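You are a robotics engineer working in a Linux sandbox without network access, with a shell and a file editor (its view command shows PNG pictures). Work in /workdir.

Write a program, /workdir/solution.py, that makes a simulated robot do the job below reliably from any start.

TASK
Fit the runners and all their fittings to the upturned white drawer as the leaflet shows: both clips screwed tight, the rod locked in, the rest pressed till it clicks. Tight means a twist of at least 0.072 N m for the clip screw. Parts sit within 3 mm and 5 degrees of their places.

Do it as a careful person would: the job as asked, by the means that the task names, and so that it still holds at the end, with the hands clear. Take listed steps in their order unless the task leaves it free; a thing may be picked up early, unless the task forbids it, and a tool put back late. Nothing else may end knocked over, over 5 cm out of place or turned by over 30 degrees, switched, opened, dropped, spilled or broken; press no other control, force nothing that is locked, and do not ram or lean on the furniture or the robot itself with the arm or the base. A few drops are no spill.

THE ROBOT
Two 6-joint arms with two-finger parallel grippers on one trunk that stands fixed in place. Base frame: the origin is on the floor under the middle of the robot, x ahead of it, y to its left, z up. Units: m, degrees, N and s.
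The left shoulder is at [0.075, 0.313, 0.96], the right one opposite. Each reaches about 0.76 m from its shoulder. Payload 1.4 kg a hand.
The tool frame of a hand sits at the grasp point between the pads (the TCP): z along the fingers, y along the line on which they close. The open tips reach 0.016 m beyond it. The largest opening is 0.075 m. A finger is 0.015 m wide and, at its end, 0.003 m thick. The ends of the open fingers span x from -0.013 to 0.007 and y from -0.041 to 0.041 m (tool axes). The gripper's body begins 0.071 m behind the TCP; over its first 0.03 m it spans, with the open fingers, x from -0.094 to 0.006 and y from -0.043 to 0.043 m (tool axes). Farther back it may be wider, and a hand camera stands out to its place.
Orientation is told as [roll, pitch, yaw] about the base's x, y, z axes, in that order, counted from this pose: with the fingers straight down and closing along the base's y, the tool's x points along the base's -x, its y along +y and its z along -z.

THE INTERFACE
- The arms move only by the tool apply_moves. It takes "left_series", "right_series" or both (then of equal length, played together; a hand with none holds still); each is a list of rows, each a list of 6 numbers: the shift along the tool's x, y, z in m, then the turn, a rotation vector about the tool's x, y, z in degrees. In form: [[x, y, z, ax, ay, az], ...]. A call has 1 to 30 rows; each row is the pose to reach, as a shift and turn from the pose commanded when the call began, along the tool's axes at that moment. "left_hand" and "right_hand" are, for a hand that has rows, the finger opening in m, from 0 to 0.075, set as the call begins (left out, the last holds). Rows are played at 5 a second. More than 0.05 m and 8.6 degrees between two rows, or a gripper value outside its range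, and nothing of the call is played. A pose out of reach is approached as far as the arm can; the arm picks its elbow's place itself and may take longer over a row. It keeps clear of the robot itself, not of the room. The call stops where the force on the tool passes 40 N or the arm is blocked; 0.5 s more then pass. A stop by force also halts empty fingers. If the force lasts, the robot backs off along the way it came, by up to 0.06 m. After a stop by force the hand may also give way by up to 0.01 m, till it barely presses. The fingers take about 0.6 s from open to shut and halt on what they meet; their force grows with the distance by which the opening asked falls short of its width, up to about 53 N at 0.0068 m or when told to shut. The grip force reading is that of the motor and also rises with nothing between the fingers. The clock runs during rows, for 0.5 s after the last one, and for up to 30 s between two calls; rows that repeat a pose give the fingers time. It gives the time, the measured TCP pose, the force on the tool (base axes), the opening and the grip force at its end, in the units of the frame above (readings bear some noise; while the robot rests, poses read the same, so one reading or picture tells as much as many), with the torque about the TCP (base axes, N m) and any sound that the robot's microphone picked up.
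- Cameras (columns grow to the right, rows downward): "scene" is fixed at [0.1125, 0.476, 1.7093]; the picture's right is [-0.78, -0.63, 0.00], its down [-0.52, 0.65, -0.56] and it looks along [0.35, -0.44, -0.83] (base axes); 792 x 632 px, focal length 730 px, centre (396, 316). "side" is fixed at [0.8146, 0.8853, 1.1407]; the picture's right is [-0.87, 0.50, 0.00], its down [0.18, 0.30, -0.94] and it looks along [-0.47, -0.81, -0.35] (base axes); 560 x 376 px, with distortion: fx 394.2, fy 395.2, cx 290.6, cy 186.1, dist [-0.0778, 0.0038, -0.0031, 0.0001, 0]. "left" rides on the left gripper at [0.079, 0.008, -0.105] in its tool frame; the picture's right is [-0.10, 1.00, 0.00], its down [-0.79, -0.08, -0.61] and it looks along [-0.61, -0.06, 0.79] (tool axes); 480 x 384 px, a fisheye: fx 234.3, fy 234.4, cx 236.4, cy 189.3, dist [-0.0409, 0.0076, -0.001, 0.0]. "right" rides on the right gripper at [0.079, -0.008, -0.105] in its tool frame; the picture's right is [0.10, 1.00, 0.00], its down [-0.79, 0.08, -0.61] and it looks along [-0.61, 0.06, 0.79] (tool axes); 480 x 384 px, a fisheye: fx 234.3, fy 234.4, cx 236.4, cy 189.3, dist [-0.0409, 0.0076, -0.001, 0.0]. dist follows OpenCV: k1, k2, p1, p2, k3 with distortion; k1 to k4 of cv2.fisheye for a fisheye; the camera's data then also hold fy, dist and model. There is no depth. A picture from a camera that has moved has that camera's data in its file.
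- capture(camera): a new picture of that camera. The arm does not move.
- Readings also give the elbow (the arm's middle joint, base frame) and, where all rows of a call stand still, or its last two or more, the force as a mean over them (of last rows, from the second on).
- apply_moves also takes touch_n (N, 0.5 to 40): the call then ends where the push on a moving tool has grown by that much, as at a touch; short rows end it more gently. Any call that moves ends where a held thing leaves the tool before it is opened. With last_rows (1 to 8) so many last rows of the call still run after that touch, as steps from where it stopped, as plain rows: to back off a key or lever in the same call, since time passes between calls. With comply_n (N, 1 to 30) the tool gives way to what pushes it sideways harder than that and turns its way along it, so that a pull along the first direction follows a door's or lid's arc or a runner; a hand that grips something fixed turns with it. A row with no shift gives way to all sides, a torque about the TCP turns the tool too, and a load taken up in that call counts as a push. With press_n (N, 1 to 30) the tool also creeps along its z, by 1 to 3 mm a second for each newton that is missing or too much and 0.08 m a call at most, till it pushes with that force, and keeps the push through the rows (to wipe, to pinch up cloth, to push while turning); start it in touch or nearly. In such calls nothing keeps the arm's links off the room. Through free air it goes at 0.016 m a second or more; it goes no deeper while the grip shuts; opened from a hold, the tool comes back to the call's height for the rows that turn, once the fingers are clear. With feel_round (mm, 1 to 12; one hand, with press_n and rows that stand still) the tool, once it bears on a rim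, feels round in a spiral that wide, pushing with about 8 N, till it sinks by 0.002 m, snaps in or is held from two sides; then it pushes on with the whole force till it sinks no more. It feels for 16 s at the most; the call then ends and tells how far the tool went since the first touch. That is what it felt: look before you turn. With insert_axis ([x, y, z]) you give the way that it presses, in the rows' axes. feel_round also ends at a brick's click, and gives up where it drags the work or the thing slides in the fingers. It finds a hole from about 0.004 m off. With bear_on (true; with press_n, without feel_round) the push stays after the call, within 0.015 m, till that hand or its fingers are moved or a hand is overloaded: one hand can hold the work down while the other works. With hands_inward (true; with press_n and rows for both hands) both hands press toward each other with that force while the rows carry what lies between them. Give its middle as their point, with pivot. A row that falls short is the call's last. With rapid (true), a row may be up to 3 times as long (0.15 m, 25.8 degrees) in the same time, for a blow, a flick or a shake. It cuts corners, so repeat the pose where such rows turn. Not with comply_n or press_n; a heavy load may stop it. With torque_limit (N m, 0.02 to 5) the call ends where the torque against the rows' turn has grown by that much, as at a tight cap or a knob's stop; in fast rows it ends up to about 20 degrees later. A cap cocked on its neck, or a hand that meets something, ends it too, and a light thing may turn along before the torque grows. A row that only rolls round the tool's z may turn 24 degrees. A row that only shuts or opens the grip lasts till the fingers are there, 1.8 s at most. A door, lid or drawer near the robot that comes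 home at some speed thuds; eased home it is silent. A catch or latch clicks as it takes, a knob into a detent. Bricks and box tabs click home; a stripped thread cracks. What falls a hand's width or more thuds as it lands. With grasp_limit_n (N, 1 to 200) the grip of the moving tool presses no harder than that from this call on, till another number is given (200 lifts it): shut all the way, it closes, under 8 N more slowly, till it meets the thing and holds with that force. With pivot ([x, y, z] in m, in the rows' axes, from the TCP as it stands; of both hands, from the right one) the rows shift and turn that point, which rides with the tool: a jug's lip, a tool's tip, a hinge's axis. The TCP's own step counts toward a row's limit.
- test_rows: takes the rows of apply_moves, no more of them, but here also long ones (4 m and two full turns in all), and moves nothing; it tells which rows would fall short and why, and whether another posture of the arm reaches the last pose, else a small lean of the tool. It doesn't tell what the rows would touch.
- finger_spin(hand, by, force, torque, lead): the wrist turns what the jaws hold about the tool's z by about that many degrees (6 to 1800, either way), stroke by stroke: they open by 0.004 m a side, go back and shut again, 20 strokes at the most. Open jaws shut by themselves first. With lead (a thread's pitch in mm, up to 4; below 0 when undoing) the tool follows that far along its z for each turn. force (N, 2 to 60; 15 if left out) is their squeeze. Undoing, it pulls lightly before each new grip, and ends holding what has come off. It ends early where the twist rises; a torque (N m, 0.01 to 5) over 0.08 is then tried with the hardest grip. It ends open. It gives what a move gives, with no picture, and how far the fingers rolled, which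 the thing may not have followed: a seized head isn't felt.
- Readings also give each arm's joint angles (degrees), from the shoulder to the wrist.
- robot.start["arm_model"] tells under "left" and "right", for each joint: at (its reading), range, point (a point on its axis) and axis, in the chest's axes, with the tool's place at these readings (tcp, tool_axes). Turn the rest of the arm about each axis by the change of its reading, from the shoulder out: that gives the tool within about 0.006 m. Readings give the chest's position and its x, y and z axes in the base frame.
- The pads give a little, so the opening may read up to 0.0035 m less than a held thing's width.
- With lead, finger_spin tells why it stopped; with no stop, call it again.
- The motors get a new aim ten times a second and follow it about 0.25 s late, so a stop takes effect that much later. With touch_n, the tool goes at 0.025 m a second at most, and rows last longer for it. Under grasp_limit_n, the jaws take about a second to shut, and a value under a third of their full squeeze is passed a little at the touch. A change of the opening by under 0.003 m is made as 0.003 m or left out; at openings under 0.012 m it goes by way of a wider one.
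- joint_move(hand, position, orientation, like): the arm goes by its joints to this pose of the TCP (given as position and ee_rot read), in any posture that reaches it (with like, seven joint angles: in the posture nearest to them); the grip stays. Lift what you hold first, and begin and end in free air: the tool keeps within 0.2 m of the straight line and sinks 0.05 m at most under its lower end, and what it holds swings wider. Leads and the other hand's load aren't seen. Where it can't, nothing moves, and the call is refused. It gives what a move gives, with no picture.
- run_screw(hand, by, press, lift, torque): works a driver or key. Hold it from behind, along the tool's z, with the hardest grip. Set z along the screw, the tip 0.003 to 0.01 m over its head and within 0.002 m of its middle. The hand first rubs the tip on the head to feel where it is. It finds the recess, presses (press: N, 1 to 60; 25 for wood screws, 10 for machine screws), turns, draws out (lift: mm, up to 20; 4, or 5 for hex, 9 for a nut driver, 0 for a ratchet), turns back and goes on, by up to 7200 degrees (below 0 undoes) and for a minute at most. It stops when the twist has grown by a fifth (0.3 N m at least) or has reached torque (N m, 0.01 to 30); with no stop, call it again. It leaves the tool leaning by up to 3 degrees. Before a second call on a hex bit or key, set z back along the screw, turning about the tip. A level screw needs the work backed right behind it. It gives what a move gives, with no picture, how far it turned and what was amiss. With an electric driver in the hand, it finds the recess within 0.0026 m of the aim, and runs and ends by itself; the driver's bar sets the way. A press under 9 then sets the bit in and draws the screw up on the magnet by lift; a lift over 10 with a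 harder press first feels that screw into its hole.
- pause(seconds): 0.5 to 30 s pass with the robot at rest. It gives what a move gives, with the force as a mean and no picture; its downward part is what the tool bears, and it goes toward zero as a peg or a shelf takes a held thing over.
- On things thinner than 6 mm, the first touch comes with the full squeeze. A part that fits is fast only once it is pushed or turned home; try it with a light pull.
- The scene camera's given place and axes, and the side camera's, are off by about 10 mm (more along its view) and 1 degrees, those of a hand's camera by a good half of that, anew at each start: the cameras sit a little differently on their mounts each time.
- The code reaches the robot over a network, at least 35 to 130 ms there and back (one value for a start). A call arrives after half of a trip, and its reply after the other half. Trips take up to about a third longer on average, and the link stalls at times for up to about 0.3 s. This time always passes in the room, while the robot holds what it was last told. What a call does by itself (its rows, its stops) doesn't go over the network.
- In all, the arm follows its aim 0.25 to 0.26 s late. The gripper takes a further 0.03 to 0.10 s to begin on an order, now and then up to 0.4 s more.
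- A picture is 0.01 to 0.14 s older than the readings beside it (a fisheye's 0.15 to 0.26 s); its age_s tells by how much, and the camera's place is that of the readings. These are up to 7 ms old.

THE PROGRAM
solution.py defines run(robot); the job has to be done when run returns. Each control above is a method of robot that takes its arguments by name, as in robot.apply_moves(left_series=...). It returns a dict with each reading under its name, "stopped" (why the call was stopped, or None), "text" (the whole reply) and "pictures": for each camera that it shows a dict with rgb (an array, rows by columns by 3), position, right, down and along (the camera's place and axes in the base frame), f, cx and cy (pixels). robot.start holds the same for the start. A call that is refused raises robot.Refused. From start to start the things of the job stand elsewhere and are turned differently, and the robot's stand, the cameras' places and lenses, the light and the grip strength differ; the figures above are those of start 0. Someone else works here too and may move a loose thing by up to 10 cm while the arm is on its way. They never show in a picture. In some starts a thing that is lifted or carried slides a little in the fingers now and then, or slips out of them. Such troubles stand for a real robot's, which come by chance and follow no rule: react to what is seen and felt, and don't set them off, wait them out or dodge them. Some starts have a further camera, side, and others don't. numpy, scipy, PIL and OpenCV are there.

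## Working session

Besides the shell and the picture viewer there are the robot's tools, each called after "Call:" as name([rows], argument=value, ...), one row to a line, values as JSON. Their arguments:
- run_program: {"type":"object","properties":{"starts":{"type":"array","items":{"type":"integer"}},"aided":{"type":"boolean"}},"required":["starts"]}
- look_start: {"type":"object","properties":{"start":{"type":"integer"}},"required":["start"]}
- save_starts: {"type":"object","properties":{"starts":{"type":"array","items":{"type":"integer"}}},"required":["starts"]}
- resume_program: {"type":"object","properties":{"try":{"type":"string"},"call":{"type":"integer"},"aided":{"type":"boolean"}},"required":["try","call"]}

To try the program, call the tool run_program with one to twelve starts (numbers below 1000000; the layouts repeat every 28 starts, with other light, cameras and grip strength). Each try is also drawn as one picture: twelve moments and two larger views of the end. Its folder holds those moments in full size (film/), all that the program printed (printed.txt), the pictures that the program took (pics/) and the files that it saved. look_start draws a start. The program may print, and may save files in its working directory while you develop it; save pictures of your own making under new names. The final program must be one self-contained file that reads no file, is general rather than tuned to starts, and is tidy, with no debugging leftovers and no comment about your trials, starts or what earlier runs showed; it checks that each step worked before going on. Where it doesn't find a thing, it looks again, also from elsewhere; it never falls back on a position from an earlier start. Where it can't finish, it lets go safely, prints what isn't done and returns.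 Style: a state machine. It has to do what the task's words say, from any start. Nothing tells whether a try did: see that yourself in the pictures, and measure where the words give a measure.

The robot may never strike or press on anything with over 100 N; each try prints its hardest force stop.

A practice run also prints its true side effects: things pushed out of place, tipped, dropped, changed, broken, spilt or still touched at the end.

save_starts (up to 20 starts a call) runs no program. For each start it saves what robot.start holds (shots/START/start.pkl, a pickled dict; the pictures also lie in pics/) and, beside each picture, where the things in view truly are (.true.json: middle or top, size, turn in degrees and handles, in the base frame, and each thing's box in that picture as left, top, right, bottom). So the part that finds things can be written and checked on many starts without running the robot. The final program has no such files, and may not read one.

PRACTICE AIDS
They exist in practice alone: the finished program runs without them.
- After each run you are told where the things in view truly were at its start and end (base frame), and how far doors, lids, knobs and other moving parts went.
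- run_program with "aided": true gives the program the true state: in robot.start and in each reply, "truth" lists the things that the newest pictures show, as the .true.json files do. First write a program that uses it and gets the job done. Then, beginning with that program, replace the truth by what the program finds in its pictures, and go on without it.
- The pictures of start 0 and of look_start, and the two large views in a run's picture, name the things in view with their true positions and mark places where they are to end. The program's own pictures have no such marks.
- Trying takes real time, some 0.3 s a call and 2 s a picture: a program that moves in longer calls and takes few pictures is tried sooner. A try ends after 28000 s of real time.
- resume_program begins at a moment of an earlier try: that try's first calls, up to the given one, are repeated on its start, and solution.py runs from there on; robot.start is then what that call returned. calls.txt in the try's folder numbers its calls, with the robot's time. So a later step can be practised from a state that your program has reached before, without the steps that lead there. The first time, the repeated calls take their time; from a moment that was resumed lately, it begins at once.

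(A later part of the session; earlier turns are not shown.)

Call:
run_program(starts=[525,511,553,448,449,461,466], aided=true)

```text
start 525: the program ran to its end; ended at 1070 s after 537 calls; force stops 0; side effects: dr wheel1 on the floor; picture: runs/036_start525/film.png
truly, at the start (base frame, m): left locking clip middle [0.438, 0.22, 0.741], turned -90.0 degrees; right locking clip middle [0.438, -0.35, 0.741], turned -90.0 degrees; pinion rod middle [0.553, 0.33, 0.756], turned 0.0 degrees; release lever middle [0.522, 0.22, 0.743], turned -90.0 degrees; height wheel middle [0.396, 0.373, 0.73], turned 25.0 degrees; left runner middle [0.553, 0.147, 0.754], turned -90.0 degrees; end buffer middle [0.739, 0.128, 0.728], turned 23.0 degrees; soft close damper middle [0.619, 0.21, 0.743], turned -90.0 degrees; white rod bearing middle [0.534, 0.384, 0.731], turned -38.0 degrees; rod lock middle [0.658, 0.265, 0.74], turned -90.0 degrees; release lever middle [0.416, -0.505, 0.727], turned -112.0 degrees; height wheel middle [0.369, -0.45, 0.731], turned 50.0 degrees; right runner middle [0.553, -0.277, 0.754], turned -90.0 degrees; end buffer middle [0.528, -0.41, 0.741], turned -90.0 degrees; soft close damper middle [0.748, -0.168, 0.728], turned 142.0 degrees; black rod bearing middle [0.363, -0.266, 0.731], turned 180.0 degrees
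truly, at the end (base frame, m): left locking clip middle [0.372, 0.231, 0.741], turned -96.0 degrees; right locking clip middle [0.317, -0.337, 0.741], turned -96.0 degrees; pinion rod middle [0.558, -0.071, 0.839], turned -95.0 degrees; release lever middle [0.456, 0.223, 0.743], turned -96.0 degrees; height wheel middle [0.396, 0.384, 0.728], turned 22.0 degrees; left runner middle [0.476, 0.05, 0.821], turned -95.0 degrees; end buffer middle [0.739, 0.128, 0.728], turned 23.0 degrees; soft close damper middle [0.551, 0.204, 0.743], turned -96.0 degrees; white rod bearing middle [0.569, 0.041, 0.835], turned 84.0 degrees; rod lock middle [0.569, 0.041, 0.851], turned -96.0 degrees; clip screw middle [0.291, -0.395, 0.739], turned -95.0 degrees; release lever middle [0.416, -0.51, 0.727], turned -107.0 degrees; right runner middle [0.453, -0.177, 0.821], turned -95.0 degrees; end buffer middle [0.401, -0.405, 0.741], turned -95.0 degrees; soft close damper middle [0.748, -0.168, 0.728], turned 142.0 degrees; black rod bearing middle [0.547, -0.186, 0.835], turned -96.0 degrees
left: [] troubles 0 sim 1070 calls 537 real 1163 cpu 77 rss

start 511: the program ran to its end; ended at 1253 s after 628 calls; force stops 1, the hardest at 40 N; side effects: dr wheel0 on the floor; dr buffer1 on the floor; picture: runs/036_start511/film.png
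truly, at the start (base frame, m): left locking clip middle [0.438, 0.22, 0.741], turned -90.0 degrees; right locking clip middle [0.438, -0.35, 0.741], turned -90.0 degrees; pinion rod middle [0.553, 0.33, 0.756], turned 0.0 degrees; clip screw middle [0.418, 0.28, 0.739], turned -90.0 degrees; release lever middle [0.522, 0.22, 0.743], turned -90.0 degrees; height wheel middle [0.368, 0.337, 0.728], turned 129.0 degrees; left runner middle [0.553, 0.147, 0.754], turned -90.0 degrees; end buffer middle [0.528, 0.28, 0.741], turned -90.0 degrees; soft close damper middle [0.619, 0.21, 0.743], turned -90.0 degrees; white rod bearing middle [0.748, 0.117, 0.731], turned 70.0 degrees; rod lock middle [0.658, 0.265, 0.74], turned -90.0 degrees; release lever middle [0.522, -0.35, 0.743], turned -90.0 degrees; height wheel middle [0.473, -0.41, 0.739], turned -90.0 degrees; right runner middle [0.553, -0.277, 0.754], turned -90.0 degrees; end buffer middle [0.367, -0.329, 0.728], turned 77.0 degrees; soft close damper middle [0.618, -0.34, 0.743], turned -90.0 degrees
truly, at the end (base frame, m): left locking clip middle [0.374, 0.222, 0.741], turned -93.0 degrees; right locking clip middle [0.347, -0.349, 0.741], turned -93.0 degrees; pinion rod middle [0.498, 0.326, 0.756], turned -3.0 degrees; clip screw middle [0.357, 0.283, 0.739], turned -93.0 degrees; release lever middle [0.458, 0.218, 0.743], turned -93.0 degrees; height wheel middle [0.923, -0.683, 0.011], turned -79.0 degrees; left runner middle [0.485, 0.045, 0.821], turned -92.0 degrees; end buffer middle [0.467, 0.277, 0.741], turned -93.0 degrees; soft close damper middle [0.554, 0.203, 0.743], turned -93.0 degrees; white rod bearing middle [0.579, 0.041, 0.835], turned -93.0 degrees; rod lock middle [0.596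, 0.256, 0.74], turned -93.0 degrees; clip screw middle [0.324, -0.407, 0.739], turned -93.0 degrees; release lever middle [0.431, -0.352, 0.743], turned -93.0 degrees; height wheel middle [0.379, -0.41, 0.739], turned -93.0 degrees; right runner middle [0.474, -0.183, 0.821], turned -93.0 degrees; end buffer middle [0.071, -0.339, 0.01], turned 11.0 degrees
left: ['rod', 'right lock', 'left lock'] troubles 3 sim 1253 calls 628 real 1438 cpu 91 rss

start 553: the program ran to its end; ended at 649 s after 328 calls; force stops 0; side effects: dr wheel1 on the floor; dr bearing1 on the floor; picture: runs/036_start553/film.png
truly, at the start (base frame, m): left locking clip middle [0.438, 0.22, 0.741], turned -90.0 degrees; right locking clip middle [0.438, -0.35, 0.741], turned -90.0 degrees; pinion rod middle [0.553, 0.33, 0.756], turned 0.0 degrees; clip screw middle [0.418, 0.28, 0.739], turned -90.0 degrees; release lever middle [0.522, 0.22, 0.743], turned -90.0 degrees; height wheel middle [0.396, 0.373, 0.73], turned 25.0 degrees; left runner middle [0.553, 0.147, 0.754], turned -90.0 degrees; end buffer middle [0.739, 0.128, 0.728], turned 23.0 degrees; soft close damper middle [0.619, 0.21, 0.743], turned -90.0 degrees; white rod bearing middle [0.534, 0.384, 0.731], turned -38.0 degrees; rod lock middle [0.658, 0.265, 0.74], turned -90.0 degrees; release lever middle [0.416, -0.505, 0.727], turned -112.0 degrees; height wheel middle [0.369, -0.45, 0.731], turned 50.0 degrees; right runner middle [0.553, -0.277, 0.754], turned -90.0 degrees; end buffer middle [0.528, -0.41, 0.741], turned -90.0 degrees; soft close damper middle [0.748, -0.168, 0.728], turned 142.0 degrees
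truly, at the end (base frame, m): left locking clip middle [0.341, 0.208, 0.741], turned -87.0 degrees; right locking clip middle [0.376, -0.362, 0.741], turned -87.0 degrees; pinion rod middle [0.454, 0.325, 0.756], turned 3.0 degrees; release lever middle [0.425, 0.213, 0.743], turned -87.0 degrees; height wheel middle [0.396, 0.372, 0.728], turned 23.0 degrees; left runner middle [0.46, 0.142, 0.754], turned -86.0 degrees; end buffer middle [0.734, 0.126, 0.728], turned 20.0 degrees; soft close damper middle [0.522, 0.208, 0.743], turned -87.0 degrees; white rod bearing middle [0.533, 0.385, 0.731], turned -41.0 degrees; rod lock middle [0.558, 0.266, 0.74], turned -87.0 degrees; release lever middle [0.416, -0.52, 0.727], turned -103.0 degrees; height wheel middle [0.289, -0.432, 0.008], turned -2.0 degrees; right runner middle [0.486, -0.282, 0.754], turned -86.0 degrees; end buffer middle [0.469, -0.416, 0.741], turned -86.0 degrees; soft close damper middle [0.747, -0.167, 0.729], turned 165.0 degrees; black rod bearing middle [0.969, -0.571, 0.011], turned -129.0 degrees
left: [] troubles 0 sim 649 calls 328 real 712 cpu 56 rss 30

start 448: the program ran to its end; ended at 669 s after 368 calls; force stops 0; side effects: none; picture: runs/036_start448/film.png
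truly, at the start (base frame, m): left locking clip middle [0.388, 0.34, 0.741], turned -90.0 degrees; right locking clip middle [0.388, -0.23, 0.741], turned -90.0 degrees; pinion rod middle [0.503, 0.45, 0.756], turned 0.0 degrees; clip screw middle [0.368, 0.4, 0.739], turned -90.0 degrees; release lever middle [0.7, 0.24, 0.727], turned -86.0 degrees; height wheel middle [0.423, 0.4, 0.739], turned -90.0 degrees; left runner middle [0.503, 0.267, 0.754], turned -90.0 degrees; end buffer middle [0.692, 0.403, 0.728], turned 44.0 degrees; soft close damper middle [0.569, 0.33, 0.743], turned -90.0 degrees; white rod bearing middle [0.702, 0.15, 0.731], turned -22.0 degrees; rod lock middle [0.608, 0.385, 0.74], turned -90.0 degrees; clip screw middle [0.368, -0.29, 0.739], turned -90.0 degrees; release lever middle [0.472, -0.23, 0.743], turned -90.0 degrees; height wheel middle [0.423, -0.29, 0.739], turned -90.0 degrees; right runner middle [0.503, -0.157, 0.754], turned -90.0 degrees; end buffer middle [0.696, -0.283, 0.728], turned -33.0 degrees
truly, at the end (base frame, m): left locking clip middle [0.288, 0.324, 0.741], turned -86.0 degrees; right locking clip middle [0.327, -0.245, 0.741], turned -86.0 degrees; pinion rod middle [0.401, 0.442, 0.756], turned 3.0 degrees; clip screw middle [0.264, 0.383, 0.739], turned -86.0 degrees; release lever middle [0.651, 0.245, 0.727], turned -88.0 degrees; height wheel middle [0.319, 0.387, 0.739], turned -86.0 degrees; left runner middle [0.408, 0.259, 0.754], turned -86.0 degrees; end buffer middle [0.692, 0.403, 0.728], turned 41.0 degrees; soft close damper middle [0.469, 0.326, 0.743], turned -86.0 degrees; white rod bearing middle [0.698, 0.148, 0.731], turned -22.0 degrees; rod lock middle [0.505, 0.383, 0.74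], turned -86.0 degrees; clip screw middle [0.311, -0.307, 0.739], turned -86.0 degrees; release lever middle [0.411, -0.24, 0.743], turned -86.0 degrees; height wheel middle [0.366, -0.303, 0.739], turned -86.0 degrees; right runner middle [0.437, -0.164, 0.754], turned -86.0 degrees; end buffer middle [0.698, -0.284, 0.728], turned -33.0 degrees
left: [] troubles 0 sim 668 calls 368 real 769 cpu 59 rss 28

start 449: the program ran to its end; ended at 572 s after 315 calls; force stops 0; side effects: dr buffer0 on the floor; picture: runs/036_start449/film.png
truly, at the start (base frame, m): left locking clip middle [0.388, 0.22, 0.741], turned -90.0 degrees; right locking clip middle [0.388, -0.35, 0.741], turned -90.0 degrees; pinion rod middle [0.503, 0.33, 0.756], turned 0.0 degrees; clip screw middle [0.368, 0.28, 0.739], turned -90.0 degrees; release lever middle [0.692, 0.131, 0.727], turned -10.0 degrees; height wheel middle [0.553, 0.381, 0.731], turned 175.0 degrees; left runner middle [0.503, 0.147, 0.754], turned -90.0 degrees; end buffer middle [0.316, 0.209, 0.728], turned -178.0 degrees; soft close damper middle [0.569, 0.21, 0.743], turned -90.0 degrees; white rod bearing middle [0.543, 0.265, 0.746], turned -90.0 degrees; rod lock middle [0.608, 0.265, 0.74], turned -90.0 degrees; release lever middle [0.687, -0.373, 0.727], turned -20.0 degrees; height wheel middle [0.423, -0.41, 0.739], turned -90.0 degrees; right runner middle [0.503, -0.277, 0.754], turned -90.0 degrees; end buffer middle [0.69, -0.217, 0.728], turned -108.0 degrees; soft close damper middle [0.568, -0.34, 0.743], turned -90.0 degrees
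truly, at the end (base frame, m): left locking clip middle [0.287, 0.206, 0.741], turned -86.0 degrees; right locking clip middle [0.324, -0.363, 0.741], turned -86.0 degrees; pinion rod middle [0.4, 0.323, 0.756], turned 3.0 degrees; clip screw middle [0.263, 0.265, 0.739], turned -86.0 degrees; release lever middle [0.64, 0.143, 0.727], turned -8.0 degrees; height wheel middle [0.549, 0.386, 0.731], turned 157.0 degrees; left runner middle [0.407, 0.14, 0.754], turned -86.0 degrees; end buffer middle [0.25, -0.048, 0.008], turned -171.0 degrees; soft close damper middle [0.468, 0.207, 0.743], turned -86.0 degrees; white rod bearing middle [0.439, 0.26, 0.746], turned -86.0 degrees; rod lock middle [0.504, 0.264, 0.74], turned -86.0 degrees; release lever middle [0.687, -0.373, 0.727], turned -20.0 degrees; height wheel middle [0.363, -0.421, 0.739], turned -86.0 degrees; right runner middle [0.434, -0.283, 0.754], turned -86.0 degrees; end buffer middle [0.685, -0.215, 0.728], turned 166.0 degrees; soft close damper middle [0.503, -0.342, 0.743], turned -87.0 degrees
left: [] troubles 0 sim 572 calls 315 real 663 cpu 55 rss 30

start 461: the program ran to its end; ended at 529 s after 278 calls; force stops 0; side effects: none; picture: runs/036_start461/film.png
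truly, at the start (base frame, m): left locking clip middle [0.388, 0.22, 0.741], turned -90.0 degrees; right locking clip middle [0.388, -0.35, 0.741], turned -90.0 degrees; pinion rod middle [0.503, 0.33, 0.756], turned 0.0 degrees; clip screw middle [0.368, 0.28, 0.739], turned -90.0 degrees; release lever middle [0.472, 0.22, 0.743], turned -90.0 degrees; height wheel middle [0.423, 0.28, 0.739], turned -90.0 degrees; left runner middle [0.503, 0.147, 0.754], turned -90.0 degrees; end buffer middle [0.478, 0.28, 0.741], turned -90.0 degrees; soft close damper middle [0.692, 0.008, 0.728], turned -168.0 degrees; white rod bearing middle [0.49, 0.377, 0.736], turned 90.0 degrees; rod lock middle [0.698, 0.268, 0.727], turned -141.0 degrees; clip screw middle [0.368, -0.41, 0.739], turned -90.0 degrees; release lever middle [0.425, -0.511, 0.727], turned 99.0 degrees; height wheel middle [0.423, -0.41, 0.739], turned -90.0 degrees; right runner middle [0.503, -0.277, 0.754], turned -90.0 degrees; end buffer middle [0.478, -0.41, 0.741], turned -90.0 degrees
truly, at the end (base frame, m): left locking clip middle [0.291, 0.209, 0.741], turned -86.0 degrees; right locking clip middle [0.327, -0.361, 0.741], turned -86.0 degrees; pinion rod middle [0.402, 0.326, 0.756], turned 3.0 degrees; clip screw middle [0.266, 0.267, 0.739], turned -86.0 degrees; release lever middle [0.375, 0.214, 0.743], turned -86.0 degrees; height wheel middle [0.322, 0.271, 0.739], turned -86.0 degrees; left runner middle [0.41, 0.143, 0.754], turned -86.0 degrees; end buffer middle [0.377, 0.274, 0.741], turned -86.0 degrees; soft close damper middle [0.694, 0.008, 0.728], turned 161.0 degrees; white rod bearing middle [0.484, 0.385, 0.731], turned -115.0 degrees; rod lock middle [0.683, 0.256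, 0.731], turned -163.0 degrees; clip screw middle [0.311, -0.422, 0.739], turned -86.0 degrees; release lever middle [0.425, -0.517, 0.727], turned 101.0 degrees; height wheel middle [0.365, -0.418, 0.739], turned -86.0 degrees; right runner middle [0.437, -0.28, 0.754], turned -86.0 degrees; end buffer middle [0.42, -0.415, 0.741], turned -86.0 degrees
left: [] troubles 0 sim 529 calls 278 real 638 cpu 50 rss 29

start 466: the program ran to its end; ended at 392 s after 214 calls; force stops 0; side effects: none; picture: runs/036_start466/film.png
truly, at the start (base frame, m): left locking clip middle [0.388, 0.32, 0.741], turned -90.0 degrees; right locking clip middle [0.388, -0.25, 0.741], turned -90.0 degrees; pinion rod middle [0.503, 0.43, 0.756], turned 0.0 degrees; clip screw middle [0.368, 0.38, 0.739], turned -90.0 degrees; release lever middle [0.472, 0.32, 0.743], turned -90.0 degrees; height wheel middle [0.345, 0.507, 0.728], turned 127.0 degrees; left runner middle [0.503, 0.247, 0.754], turned -90.0 degrees; end buffer middle [0.692, 0.424, 0.728], turned 139.0 degrees; soft close damper middle [0.694, 0.341, 0.728], turned 148.0 degrees; white rod bearing middle [0.543, 0.365, 0.746], turned -90.0 degrees; rod lock middle [0.608, 0.365, 0.74], turned -90.0 degrees; release lever middle [0.699, -0.332, 0.727], turned 149.0 degrees; height wheel middle [0.513, -0.404, 0.729], turned 91.0 degrees; right runner middle [0.503, -0.177, 0.754], turned -90.0 degrees; end buffer middle [0.478, -0.31, 0.741], turned -90.0 degrees; soft close damper middle [0.568, -0.24, 0.743], turned -90.0 degrees
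truly, at the end (base frame, m): left locking clip middle [0.333, 0.319, 0.741], turned -90.0 degrees; right locking clip middle [0.333, -0.252, 0.741], turned -90.0 degrees; pinion rod middle [0.452, 0.429, 0.756], turned 0.0 degrees; clip screw middle [0.313, 0.379, 0.739], turned -90.0 degrees; release lever middle [0.417, 0.319, 0.743], turned -90.0 degrees; height wheel middle [0.345, 0.507, 0.728], turned 127.0 degrees; left runner middle [0.448, 0.245, 0.754], turned -90.0 degrees; end buffer middle [0.689, 0.42, 0.728], turned -139.0 degrees; soft close damper middle [0.663, 0.338, 0.728], turned 144.0 degrees; white rod bearing middle [0.488, 0.363, 0.746], turned -90.0 degrees; rod lock middle [0.553, 0.363, 0.74], turned -90.0 degrees; clip screw middle [0.313, -0.312, 0.739], turned -90.0 degrees; release lever middle [0.705, -0.334, 0.727], turned 149.0 degrees; height wheel middle [0.508, -0.409, 0.728], turned 110.0 degrees; right runner middle [0.448, -0.179, 0.754], turned -90.0 degrees; end buffer middle [0.423, -0.312, 0.741], turned -90.0 degrees
left: [] troubles 0 sim 392 calls 214 real 480 cpu 34 rss 29
```

```bash
cd /workdir && ls runs | tail -12 && python tools/brief.py runs/036_* 2>&1 | head -80
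```

```text
035_start460
035_start469
035_start483
035_start484
035_start497
036_start448
036_start449
036_start461
036_start466
036_start511
036_start525
036_start553
# runs/036_start448
  117 +0   left clip:  S
  117 +0   right clip:  S
  117 +0   right screw:  S
  117 +0   left screw:  S
  117 +0   left lever:  L
  117 +31  right lock:  ?
  148 +64  left lever:  LD ?
  212 +9   left buffer:  ?
  221 +13  right buffer:  ?
  234 +13  right bearing:  ?
  247 +15  left bearing:  ?
  262 +13  right lock:  ?
  275 +59  left lever:  LD ?
  334 +10  left buffer:  ?
  344 +34  right buffer:  ?
  378 +8   right bearing:  ?
  386 +13  left bearing:  ?
  399 +14  right lock:  ?
  413 +31  left lever:  Lk ? L
  444 +0   left wheel:  S
  444 +0   right lever:  S
  444 +0   right wheel:  S
  444 +0   right runner:  S
  444 +0   left runner:  S
  444 +0   left damper:  S
  444 +29  left buffer:  Lk ? L
  473 +0   right damper:  S
  473 +61  right buffer:  LD ?
  534 +10  right bearing:  ?
  544 +12  left bearing:  ?
  556 +13  right lock:  ?
  569 +33  right buffer:  Lk ? L
  602 +33  right bearing:  Lk ? L
  635 +33  left bearing:  Lk ? L
  668 +0   rod:  S
  668 +0   right lock:  L
  668 +0   left lock:  S
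# runs/036_start449
  130 +0   left clip:  S
  130 +0   right clip:  S
  130 +0   right screw:  S
  130 +0   left screw:  S
  130 +0   left lever:  L
  130 +0   left buffer:  L
  130 +62  left lever:  LD ?
  192 +12  left wheel:  ?
  204 +16  right lever:  ?
  220 +10  right buffer:  ?
  230 +20  right bearing:  ?
  250 +65  left lever:  LD ?
  315 +12  left wheel:  ?
  327 +17  right lever:  ?
  344 +13  right buffer:  ?
  357 +24  right bearing:  ?
  381 +42  left lever:  Lk ? L
  423 +0   left wheel:  L
  423 +58  right lever:  LD ?
  481 +9   right buffer:  ?
  490 +12  right bearing:  ?
  502 +33  right lever:  Lk ? L
  535 +0   right wheel:  S
  535 +0   right runner:  S
  535 +0   left runner:  S
  535 +0   left damper:  S
  535 +0   right damper:  S
  535 +37  right buffer:  Lk ? L
  572 +0   right bearing:  L
  572 +0   left bearing:  S
  572 +0   rod:  S
  572 +0   right lock:  S
  572 +0   left lock:  S
# runs/036_start461
  120 +0   left clip:  S
  120 +0   right clip:  S
  120 +0   right screw:  S
  120 +0   left screw:  S
  120 +0   left lever:  S
  120 +0   left wheel:  S
  120 +0   right lever:  L
```

```bash
cd /workdir && cat src/j_job.py
```

```text
# ---------------------------------------------------------------- the job

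STEPS = (('clip',), ('screw',), ('lever', 'wheel'), ('runner',), ('damper', 'buffer'), ('bearing',), ('rod',), ('lock',))
LOOKOUTS = ((0.32, 0.44, 1.04), (0.26, 0.3, 1.0), (0.4, 0.36, 1.02))
SURVEY = ((-0.15, 0.38), (0.06, 0.44), (0.19, 0.33), (0.195, 0.13), (-0.185, 0.19))
WIDER_SURVEY = ((-0.06, 0.06), (0.06, 0.08), (-0.02, 0.2), (-0.08, 0.52), (0.13, 0.52), (0.24, 0.22), (0.22, 0.0), (-0.17, 0.03))
ENTRIES = {'clip': vec(5, 0, 0) * MM, 'runner': vec(4, -4, 0) * MM}
LIGHT_PUSHES = {'clip': (10,), 'rod': (6,), 'screw': ()}
ROD_SHIFTS = (0, 3.5, -3.5, 7, -7, 0, 10.5, -10.5, 2, -2, 5, -5, 9, -9)
MOST_TRIES, MOST_DABS, MOST_HOOKS, MOST_DRAGS, MOST_TROUBLES = 24, 14, 8, 12, 40
OTHER = {'left': 'right', 'right': 'left'}
FAR_SEAT, RUBBING = 5.0, 4.0
TIGHT, ROLL_SPRING, ROUND_HEAD, OFF_HEAD = 0.072, 7.5, 0.0175, 0.013


class Trouble(Exception):
    """A move didn't go as planned."""


def must(done):
    if not done:
        raise Trouble


def raised(T, height, way=EZ):
    return shifted(T, height * way)


class Holes:
    """Where the holes may truly be, from where they are thought to be; they are less sure along the line of sight."""

    PLACES = np.array([[x, y, 0] for x in range(-20, 21) for y in range(-20, 21)]) * 0.25 * MM

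    def __init__(self, along, spread, across):
        """across is 1 for the axes along which the pegs have to meet them."""
        miss = np.hypot(self.PLACES @ along / 0.001, self.PLACES @ np.cross(EZ, along) / 0.00065) / spread
        self.belief = (np.exp(-0.5 * miss ** 2) + 0.12 * np.exp(-0.5 * (miss / 2.2) ** 2)) * (self.PLACES == self.PLACES * across).all(1)
        self.across = across

    def rule_out(self, place):
        self.belief *= 1 - 0.85 * np.exp(-0.5 * (((self.PLACES - place) * self.across) ** 2).sum(1) / 0.0006 ** 2)

    def likeliest(self):
        return self.PLACES[cv2.GaussianBlur(self.belief.reshape(41, 41), (0, 0), 2.5).argmax()]


class Job:
    """The state machine. Each state is a method that returns the next one, or None when there is no more to do."""

    def __init__(self, robot):
        self.robot, self.scene = robot, Scene()
        self.arms = {hand: Arm(robot, hand) for hand in SIGN}
        self.arm = self.arms['left']
        self.order = [p for i, kinds in enumerate(STEPS) for hand in ('left', 'right', 'right', 'left')[2 * (i % 2):][:2]
                      for kind in kinds for p in self.scene.parts if (p.kind.name, p.hand) == (kind, hand)]
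        self.unsurveyed = ['right', 'left']
        self.part = self.grip = self.held = self.target = self.rest = self.shift = self.stroke = self.after = None
        self.troubles, self.drags, self.dragged, self.parking, self.restoring = 0, 0, 0.0, None, False
        self.width, self.seen, self.rounds, self.sure, self.pressed_before, self.jolted = 0.0, 0.0, 0, False, False, False
        for hand, arm in self.arms.items():
            arm.find_mount(robot.start['pictures'][hand])

    # ------------------------------------------------------------ moving and looking

    def space(self, without=None):
        return Space(self.scene, without)

    def load(self):
        return None if self.held is None else self.part.body(self.held)

    def use(self, hand):
        if self.arm.hand != hand:
            self.go(self.arm.rest, WIDEST)
            self.arm = self.arms[hand]

    def go(self, goal, opening=None, space=None):
        arm, load = self.arm, self.load()
        if opening is not None and opening > arm.opening and room_of(arm.hand, arm.q[None], opening)[0] < 0:
            self.go(goal, None, space)
            must(arm.hold(3, opening))
            return
        arm.opening = arm.opening if opening is None else max(opening, arm.opening)
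        points = None if load is None else apply(load.T, load.shape.points[::3])
        stops, fault = route(arm, space or self.space(), goal, points)
        note('go', len(stops), fault)
        if not arm.glide(stops, opening):
            arm.shunned.append(goal)
            raise Trouble
        if arm.adrift:
            must(arm.anchor(arm.calibration.true(goal)))

    def way_up(self, T):
        return ways_up(self.arm, *stack([T]), self.held is None)[0]

    def hover(self, T, opening=None, lowest=0.012):
        """Goes to a free place above the tool pose T; gives the heights that lead down from there."""
        arm, load, way, space = self.arm, self.load(), self.way_up(T), self.space()
        heights = lowest + np.arange(6) * 0.007
        p = T[:3, 3] + np.outer(heights, way)
        R = np.repeat(T[None, :3, :3], len(p), 0)
        width = arm.width if opening is None else opening
        q, room = arm.calibration.joints_many(R, p, width)
        levels = space.clearance(arm.hand, R, p, q, width, TRAVEL + 1)
        if load is not None:
            levels = np.minimum(levels, space.levels(apply(load.T, load.shape.points[::3]) @ R[0].T + p[:, None], 0, TRAVEL + 1))
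        height = heights[np.argmax(levels - 0.01 * np.arange(len(p)) + 9 * np.minimum(room - 0.3, 0))]
        self.go(arm.joints_for(raised(T, height, way)), opening, space)
        return np.r_[height, np.linspace(height, 0, 2 + int(height / 0.007))[:-1]]

    def look(self):
        """A picture from the hand; one that fits the scene badly, or puts the hand well off its place, is taken again."""
        part = self.part if self.part is not None and self.part.state != 'slot' else None
        expected = self.arm.pose()
        view = look(self.arm, self.scene, part, self.load())
        note_view(self, view, expected)
        if (view.score <= 0.4 or gap(view.tool, expected)[0] > 0.005) and self.arm.hold(2):
            view = look(self.arm, self.scene, part, self.load())
            note_view(self, view, expected)
        return view

    def look_at(self, point, distance, others=()):
        q = viewpoint(self.arm, self.space(), point, distance, [v.T[:3, 3] for v in others])
        if q is None:
            return []
        self.go(q, WIDEST)
        return [self.look()]

    def rise(self, height, opening=None):
        """Draws the hand straight up, shaking it so that it doesn't drag."""
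        arm, T, height = self.arm, self.arm.pose(), max(height, 0.028 * self.arm.adrift)
        poses = [raised(T, h, self.way_up(T)) for h in np.r_[0.002, 0.005, np.linspace(0.009, height, 1 + int(height / 0.009))]]
        poses = [P for P, room in zip(poses, arm.calibration.joints_many(*stack(poses), arm.width)[1]) if room > -1] or poses[:1]
        arm.play(arm.through(poses) + [arm.aim(arm.joints_for(poses[-1]))], opening)
        if arm.adrift:
            must(arm.anchor(poses[-1]))

    def reach(self, T, by=(), close=0.0012, **options):
        """Settles at T again and again until the fingertips are that close to it; gives the distance that is left."""
        arm = self.arm
        must(arm.settle(T, by, **options))
        first = arm.miss(T)
        arm.adapt(T, 0.15 * (norm(first) < 0.005))
        bias = arm.bias
        try:
            for turn_number in range(7):
                miss, slack = arm.miss(T), close * (1 + 0.1 * turn_number)
                if max(abs(miss[2]), norm(miss[:2])) < slack or turn_number > 2 and miss[2] > 0.006:
                    break
                arm.adapt(T, 0.25)
                must(arm.settle(T) if abs(miss[2]) > slack else arm.trim(T))
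        finally:
            arm.bias = bias
        note('reach', turn_number, first * 1e3, arm.miss(T) * 1e3, np.degrees(arm.bias) * 10)
        return norm(arm.miss(T))

    def refit(self, view, T, prior):
        """The score and the pose with which the part in hand or at rest fits a view near the pose T."""
        part, scene = self.part, self.scene
        body = part.body(T)
        fit = Fit([view], [body], scene.landmarks(part) + scene.surroundings(part), body.centre(), prior, None, (5, 3.5, 2.5, 1.5), 300)
        return fit.score * (fit.count > 8), fit.M @ T

    def shows(self, view, T):
        """The share of the part that shows its colour where it would at the pose T; about a half if the view can't tell."""
        body = self.part.body(T)
        drawn, shown = Patch(view, self.scene, self.part, body.centre(), body.shape.radius).cover(body)
        note('cover', drawn, shown)
        return 0.55 if drawn < 40 else shown / drawn

    def lose(self, place):
        self.part.state, self.part.hint, self.held, self.arm.burden = 'lost', place, None, 0.0
        return self.choose

    # ------------------------------------------------------------ finding the parts

    def park(self):
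        """Takes both hands out to the sides, so that neither is in the other's way."""
        self.after = self.park
        for self.arm in sorted(self.arms.values(), key=lambda arm: -arm.side * arm.read[1, 3]):
            must(self.arm.glide([self.arm.rest], WIDEST))
        self.after = self.seek_board
        return self.seek_board

    def seek_board(self):
        """Finds the board in the first pictures, or else in new ones with the hands elsewhere."""
        first = self.robot.start['pictures']
        board = find_board(first, self.scene)
        for place in LOOKOUTS:
            if board is None:
                for hand, self.arm in self.arms.items():
                    must(self.arm.glide([solve(hand, pose(turn(EY, -25) @ DOWN, place * vec(1, SIGN[hand], 1)))]))
                board = find_board({name: self.robot.capture(camera=name)['pictures'][name] for name in first}, self.scene)
        if board is None:
            print('The board with the drawer was not found.')
            return None
        note('board', board[:3, 3] * 1e3)
        for hand, arm in self.arms.items():
            arm.calibration = Calibration(hand, board)
            arm.rest_at(max(REST_Y * arm.side, board[1, 3] - 0.47))
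        self.after = None
        return self.choose

    def survey(self):
        """Looks over one side of the board for parts that have left their slots."""
        hand, self.part = self.unsurveyed[0], None
        parts = [p for p in self.scene.parts if p.hand == hand]
        self.use(hand)
        must(self.arm.glide([solve(hand, pose(DOWN, (0.28, 0.41 * SIGN[hand], 0.97)))]))
        views = [self.look()] + self.tour(SURVEY)
        find_leaflet(views, self.scene, hand)
        for part in parts:
            drawn, shown = self.in_slot(part, views)
            part.state = 'lost' if shown < 0.25 * drawn else 'slot'
        note('missing', [p.name for p in self.scene.parts if p.state == 'lost'], vec(*self.scene.feet[hand]) * 1e3)
        self.unsurveyed.remove(hand)
        self.identify(views, parts)
        return self.choose

    def in_slot(self, part, views):
        """In how many pixels the part should show if it were in its slot, and in how many it does."""
        body = part.body(part.slot)
        return sum((Patch(v, self.scene, part, body.centre(), part.shape.radius).cover(body) for v in views), vec(0, 0))

    def tour(self, places):
        points = [vec(x, y * self.arm.side, 0) for x, y in places]
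        space = self.space()
        return [v for point in points for v in self.look_at(point + (space.height(point) + 0.008) * EZ, 0.23)]

    def identify(self, views, parts):
        """Takes a closer look at whatever the views show that could be one of these parts, while any is lost."""
        spots = [(spot, k) for k, view in enumerate(views) for spot in spots_in(view, self.scene)]
        backing = [len({j for other, j in spots if other.family == spot.family and norm(other.place - spot.place) < 0.018})
                   for spot, _ in spots]
        spots = list(zip([spot for spot, _ in spots], backing))
        for _ in range(3 + 2 * sum(p.state == 'lost' for p in parts)):
            ranked = [(spot.unlike(p) - 2.0 * min(n, 3), spot) for spot, n in spots for p in parts if p.state == 'lost']
            unlike, spot = min(ranked, key=lambda r: r[0], default=(math.inf, None))
            if unlike > 5:
                return
            found = self.inspect(spot.place, [p for p in parts if p.state == 'lost' and spot.unlike(p) < 14])
            note('spot', spot.place * 1e3, round(unlike, 1), found and found.name)
            points = spot.place[None] if found is None else apply(found.T, found.shape.points)
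            spots = [(s, n) for s, n in spots if s.family != spot.family or np.linalg.norm(points - s.place, axis=1).min() > 0.012]

    def inspect(self, place, parts, views=()):
        """Looks at a place from several sides until it is clear which of the parts lies there, and how; gives that part."""
        views, best = list(views), None
        for count in range(2, 5):
            while len(views) < count:
                more = self.look_at(place, 0.21 if any(p.long for p in parts) else 0.15, views)
                if not more:
                    break
                views += more
            if not views:
                return None
            space = self.space()
            sightings = sorted((Sighting(p, views, self.scene, space, place) for p in parts), key=lambda s: -s.score)
            if sightings[0].score < 0.45:
                sightings = sorted(sightings + [Sighting(p, views, self.scene, space, place, True) for p in parts], key=lambda s: -s.score)
            if best is not None and sightings[0].score < best.score - 0.12:
                continue
            best = sightings[0]
            lead = min([best.lead] + [best.score - s.score for s in sightings if s.part is not best.part])
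            note('sighting', [(s.part.name, round(s.score, 2)) for s in sightings], round(lead, 2), best.T is not None and told_off(self, best.part, best.T))
            if best.score < 0.25 or best.score < 0.4 and count > 2 or best.score > 0.6 and lead > 0.05 or len(views) < count:
                break
            place = best.part.body(best.T).centre()
        if best.score < 0.45:
            return None
        best.part.T, best.part.state, best.part.hint = best.T, 'loose', None
        return best.part

    def find(self):
        """Looks for a lost part: where it was last, then all over its side, then on the other side.
        One that was let go in its seat and lies nowhere near is first felt for there."""
        part, hint = self.part, self.part.hint
        part.tries, part.hint = part.tries + 1, None
        if hint is not None:
            self.use('left' if hint[1] + 0.1 * self.arm.side > 0 else 'right')
            views = []
            for distance in (0.2, 0.25):
                if part.state == 'lost':
                    views += self.look_at(hint, distance, views)
                    self.search(views, [part])
            if part.state == 'lost':
                self.inspect(hint, [part])
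        if part.presumed is not None and (part.state == 'lost' or part.apart(part.T, part.presumed) < 0.005):
            part.T, part.state, part.presumed = part.presumed, 'set', None
        for hand, places in ((part.hand, SURVEY), (part.hand, WIDER_SURVEY), (OTHER[part.hand], SURVEY + WIDER_SURVEY)):
< truncated lines 292-627 >
        return apply(self.arm.pose() @ self.held, self.part.pegs) - apply(self.target, self.part.pegs)

    def push(self, steps, aside=0.0, way=-EZ, rest=1):
        """Pushes the held part down, shaking; each step is a height and a force."""
        arm, point = self.arm, apply(self.target, self.part.pegs) + aside
        path = [arm.pushing(self.at(height, aside), force * way, point) for height, force in steps]
        return arm.play(arm.shaken(path, 1.15 * (-1.0) ** np.arange(len(path), 0, -1)) + path[-1:] * rest)

    def insert(self):
        """Dabs the pegs where their holes most likely are, until they sink in."""
        part, arm, name, depth = self.part, self.arm, self.part.kind.name, self.part.kind.depth
        entry = ENTRIES.get(name, 0 * EZ) * vec(1, part.side, 1)
        heights = self.hover(self.at(depth + 0.003, entry), lowest=0.006)
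        self.holding()
        view = self.look()
        if not self.see_held(view) and self.rounds:
            self.sure = False
            return self.carry
        if len(heights) > 4:
            must(arm.settle(self.at(depth + 0.008, entry), [self.at(depth + 0.003 + h, entry) for h in heights[:-1]]))
            view, heights = self.look(), heights[-1:]
            self.see_held(view)
        point, drift, dabs = apply(self.target, part.pegs), np.zeros(3), []
        across = vec(1, name not in ('rod', 'lock'), 0)
        holes = Holes(unit((point - view.T[:3, 3]) * vec(1, 1, 0) + 1e-6), 1 + 0.6 * self.rounds, across)
        for dab in range(MOST_DABS):
            aside = (ROD_SHIFTS[dab] * MM * EY if name == 'rod' else holes.likeliest()) - drift
            swing = nudge(np.r_[0, 0, 0, 0, 0, (0, 1, 0, -1)[dab % 4] * (dab > 5) * 0.0007 / part.shape.radius], point)
            way = [self.at(depth + 0.003 + h, aside + entry * min(h / 0.005, 1)) for h in heights]
            must(arm.land(swing @ self.at(depth, aside), point + aside, 4 if name == 'rod' else 2.5, way))
            if self.offset()[2] < depth - 0.0011 and norm(self.offset() * across) < 0.004:
                must(self.push([(self.offset()[2] - h * MM, f) for h, f in ((0.5, 3), (1, 4), (1.5, 4))], self.offset() * vec(1, 1, 0)))
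            self.holding()
            offset = self.offset()
            note('dab', aside * 1e3, off(arm.pose() @ self.held, self.target), told(self, part, self.target[:3, 3]))
            sunk, touching = offset[2] < depth - 0.0026 and norm(offset * across) < 0.004, abs(offset[2] - depth) < 0.0026
            dabs = dabs + [(aside, offset)] if touching and across[1] else []
            if self.clicked() or self.caught(dabs[-5:]) or sunk and self.lined_up(0.0018 + 0.0001 * dab):
                return self.press
            if touching or sunk:
                drift = drift + 0.35 * (np.clip(self.offset() - aside, -0.004, 0.004) * vec(1, 1, 0) - drift)
            if touching:
                heights = ()
                holes.rule_out(offset)
            if not touching or norm(offset[:2] - aside[:2]) > 0.005 or name == 'rod':
                arm.adrift |= not sunk and norm(offset - aside - depth * EZ) > 0.007
                heights, drift, touching = (0.009, 0.009, 0.006, 0.003), drift * (not arm.adrift), False
                self.rise(0.012)
            if dab % 4 == 1 or not touching:
                self.see_landed(touching)
        return self.withdraw

    @staticmethod
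    def caught(dabs):
        """Whether the part stayed in one place over these dabs although it was sent elsewhere, as it does in its hole."""
        return len(dabs) > 4 and norm(dabs[-1][0] - dabs[0][0]) > 0.0024 and norm(np.ptp([went for _, went in dabs], axis=0)) < 0.0014

    def lined_up(self, slack):
        """Whether a part that has sunk in is at its place along its seat. The rod's gears set it there; a lock can slide."""
        if self.part.kind.name == 'rod':
            tool = self.arm.pose()
            self.held = inv(tool) @ shifted(tool @ self.held, -self.offset()[1] * EY)
        elif self.part.kind.name == 'lock':
            self.see_held(self.look())
            note('lined', self.offset() * 1e3)
            return abs(self.offset()[1]) < slack
        return True

    def withdraw(self):
        """Lifts the held part off its seat for a new attempt; after two, the part is laid down and taken anew."""
        self.rise(0.02)
        self.rounds += 1
        self.sure, self.pressed_before, self.jolted = self.rounds < 2, False, True
        return self.carry

    def see_landed(self, touching):
        """Looks at the held part; the height at which it touches tells how far it is from the camera."""
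        view = self.look()
        self.see_held(view)
        if touching:
            ray = unit(apply(view.tool, GRIP_POINT) - view.T[:3, 3])
            slide = np.clip(self.part.kind.depth - self.offset()[2], -0.002, 0.002) * ray * ray[2] / (ray[2] ** 2 + 0.15)
            self.held = inv(view.tool) @ shifted(view.tool @ self.held, 0.6 * slide)

    def ramp(self):
        """The way to push the held part home, and the forces to try. The command must not run too far ahead of the soft arm,
        nor too fast; an arm that is stretched out gives less if it pushes somewhat aslant."""
        if self.part.kind.name in LIGHT_PUSHES:
            return -EZ, LIGHT_PUSHES[self.part.kind.name]
        T, point = self.at(0), apply(self.target, self.part.pegs)
        give = self.arm.give(T, -EZ, point)
        way = -EZ - np.clip((norm(give) - 0.006) / 0.008, 0, 0.3) * unit(give * vec(1, 1, 0))
        give = norm(self.arm.give(T, way, point))
        first, last = min(17, 0.095 / give), min(32, 0.172 / give)
        return way, np.linspace(first, last, 1 + math.ceil((last - first) / min(5, 0.024 / give)))

    def press(self):
        """Pushes the part home in the grip until it clicks; it is let go only if it sits in its holes."""
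        part, arm, name, force = self.part, self.arm, self.part.kind.name, 3.0
        if name in ('screw', 'rod'):
            must(self.push([(h, 2) for h in np.linspace(self.offset()[2], part.kind.stands, 6)] + [(part.kind.stands, 3)] * 2))
        way, goals = self.ramp()
        for goal in goals:
            if self.clicked():
                break
            height = np.clip(self.offset()[2], 0, part.kind.depth)
            done = self.push(zip(np.linspace(height, 0.5 * MM, 5), np.linspace(force, goal, 5)), way=way, rest=2)
            force, self.jolted = goal if done else 0.0, True
            note('push', goal, off(arm.pose() @ self.held, self.target), arm.force, arm.heard, way * 10, told(self, part, self.target[:3, 3]))
            if not done:
                break
        if force > 3:
            self.push([(max(self.offset()[2], 0), f) for f in np.linspace(force, 4 if name == 'runner' else 1.5, 5)[1:]], way=way)
        self.holding()
        if not self.clicked():
            part.balked += [arm.pose()] * (name not in LIGHT_PUSHES)
            self.see_held(self.look())
            if norm(self.offset() - part.kind.stands * EZ) > 0.0045 or (self.pressed_before or name == 'lock') and not self.is_fast():
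                return self.withdraw
        return self.let_go

    def let_go(self):
        self.after = self.check
        self.release()
        return self.check

    def is_fast(self):
        """Tries the held part with a light pull; one that stays counts as having clicked."""
        height = self.offset()[2]
        self.push([(height + 0.002, -force) for force in (1, 3, 4.5, 4.5)])
        fast = self.offset()[2] < height + 0.0035
        note('fast', fast, self.offset() * 1e3, self.arm.heard)
        if fast:
            self.push([(height, 0)] * 2)
            self.arm.heard.append('click')
        return fast

    def clicked(self):
        sounds = [s for s in self.arm.heard if s in ('snap', 'click', 'pop')]
        return bool(sounds) and sounds[-1] != 'pop'

    def check(self):
        """Looks whether the part that was let go sits in its place."""
        part, name, self.after = self.part, self.part.kind.name, None
        expected = raised(self.target, part.kind.stands)
        view = self.look()
        score, T = self.refit(view, expected, stiffness((0.0007, 0.0007, 0.0012), min(1.5, 0.06 / part.shape.radius)))
        note('check', round(score, 2), off(T, expected), self.arm.heard, told(self, part, self.target[:3, 3]))
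        if self.clicked():
            part.T, part.state = self.target, 'home'
        elif score < 0.25 and not part.glints or part.apart(T, expected) > 0.0035 + 0.012 * part.shape.radius:
            part.presumed = expected
            return self.lose(part.body(expected).centre())
        elif name in ('clip', 'rod'):
            part.T, part.state = self.target, 'home'
        else:
            part.T, part.state = raised(expected, MM * (name != 'screw')), 'set'
        return self.choose

    def strokes(self, space):
        """Tool poses at the screw's head, from the start to the end of the longest turn that the hand can make."""
        arm, best = self.arm, []
        for lean in (12, 6, 18, 0):
            R = np.array([turn(EZ, yaw) @ turn(EY, -lean) @ DOWN for yaw in range(220, -221, -10)])
            p = self.part.seat[:3, 3] + 0.0012 * EZ + math.sin(math.radians(lean)) * 0.003 * EZ - R @ vec(0.002 + lean / 12e3, 0, TIP)
            q, room = arm.calibration.joints_many(R, p, ROUND_HEAD)
            first, on, last = (space.clearance(arm.hand, R, p + MM * EZ, q, width, 3) for width in (ROUND_HEAD, 0.009, OFF_HEAD))
            runs = [range(a, b + 1) for a in np.flatnonzero(first > 2) for b in np.flatnonzero(last > 2) if 0 < b - a < 21]
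            runs = [run for run in runs if room[run].min() > 3 and on[run].min() > 1]
            run = max(runs, key=lambda run: len(run) + 0.1 * min(room[run].min(), 15), default=())
            if len(run) > len(best) + 1:
                best = [pose(R[i], p[i]) for i in run]
        return best

    def tighten(self):
        """Turns the screw in by its head, stroke by stroke, until it resists with well over the twist asked."""
        self.use(self.part.hand)
        part, arm = self.part, self.arm
        part.tries += 1
        poses = self.strokes(self.space(part))
        note('strokes', len(poses), poses and between(poses[0][:3, 2], -EZ))
        must(len(poses) > 3)
        misses, back = 0, []
        for _ in range(520 // len(poses)):
            squeeze = 200 if part.turned > 2400 else 42
            gripped = free = self.grip_head(poses[0], squeeze, back)
            if gripped:
                path = arm.led([arm.joints_for(T) for T in poses[::-2][::-1]])
                free = arm.play(path + path[-1:], rapid=True, torque_limit=0.1 if part.turned > 1900 else 0.17)
                part.turned += (10 * len(poses) - 15) * free
            note('stroke', part.turned, free, arm.width, arm.squeeze, arm.miss(poses[-1]) * 1e3, told(self, part, part.seat[:3, 3]))
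            misses = 0 if gripped else misses + 1
            if free and part.turned < 2600:
                over = [arm.joints_for(raised(T, 0.016)) for T in poses[::-2] + poses[:1]]
                must(arm.play([solve(arm.hand, arm.command)] * 2 + arm.led(over[:1]) * 2, OFF_HEAD))
                back = arm.led(over)
                continue
            self.leave_head()
            if misses > 2:
                part.presumed = part.T
                return self.lose(part.seat[:3, 3])
            if gripped and self.twist(poses[len(poses) // 3], squeeze) > 1.25 * TIGHT:
                part.T, part.state = part.seat, 'home'
                return self.choose
            part.turned, back = part.turned + 60, []
        return self.choose

    def grip_head(self, T, squeeze, back=()):
        """Comes down on the screw's head and grips it; back is the rows that lead there from the last stroke."""
        arm = self.arm
        if not back:
            self.go(arm.joints_for(raised(T, 0.02)), ROUND_HEAD)
            self.look()
        if self.reach(T, [raised(T, h) for h in (0.014, 0.009, 0.005)], 0.0018, opening=ROUND_HEAD, first=back, rapid=True) > 0.0035:
            arm.adrift = True
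            return False
        must(arm.hold(3, 0.0, grasp_limit_n=squeeze))
        return 0.006 < arm.width < 0.0105

    def leave_head(self):
        must(self.arm.hold(2, self.arm.opening or self.arm.width + 0.005))
        self.rise(0.02)

    def twist(self, T, squeeze):
        """The twist with which the screw resists, told by the torque and by how much farther the wrist trails in the grip."""
        arm, head = self.arm, self.part.seat[:3, 3]

        def trail(start, degrees):
            poses = [nudge(np.r_[0, 0, 0, 0, 0, -math.radians(degrees + a)], head) @ start for a in (2, 4, 6, 6)]
            must(arm.play([arm.aim(arm.joints_for(P)) for P in poses]))
            return ROLL_SPRING * (solve(arm.hand, arm.command)[5] - arm.q[5]), arm.reply[arm.hand + '_moment'][2]

        self.go(arm.joints_for(raised(T, 0.02)))
        empty = [trail(raised(T, 0.02), a) for a in (0, 6)]
        gripping = [trail(T, a) for a in (0, 6, 12)] if self.grip_head(T, squeeze) else empty
        note('twist', np.array(empty).T * 100, np.array(gripping).T * 100, told(self, self.part, head))
        self.leave_head()
        return np.mean(gripping) - np.mean(empty)

    # ------------------------------------------------------------ ending

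    def recover(self):
        """Gets clear after a move was stopped, and goes on with the part if it is still in the hand."""
        part, arm = self.part, self.arm
        place = apply(arm.pose(), GRIP_POINT)
        arm.back_off()
        self.jolted = True
        if part is not None:
            part.tries += 1
        if self.held is not None and arm.width > 0.003:
            if self.clicked():
                return self.let_go
            self.rise(0.025)
            return self.carry
        if self.held is not None:
            self.lose(place * vec(1, 1, 0) + (self.space().height(place) + 0.006) * EZ)
        elif self.grip is not None and part is self.grip.plan.part:
            part.failed.append(self.grip.tool)
        if arm.width > 0.003:
            arm.hold(2, min(arm.width + 0.008, WIDEST))
        self.rise(0.03)
        return self.after or self.choose

    def finish(self):
        """Takes the hand away."""
        self.go(self.arm.rest, WIDEST)


def run(robot):
    job = Job(robot)
    state = job.park
    while state is not None and job.troubles < MOST_TROUBLES + 10:
        try:
            state = state()
        except Exception as error:
            print(f'{state.__name__} was broken off: {error!r}')
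            state, job.troubles = job.recover, job.troubles + 1
    left = [part.name for part in job.order if part.state != 'home']
    print('Not fitted: ' + ', '.join(left) if left else 'All parts are fitted.')
```

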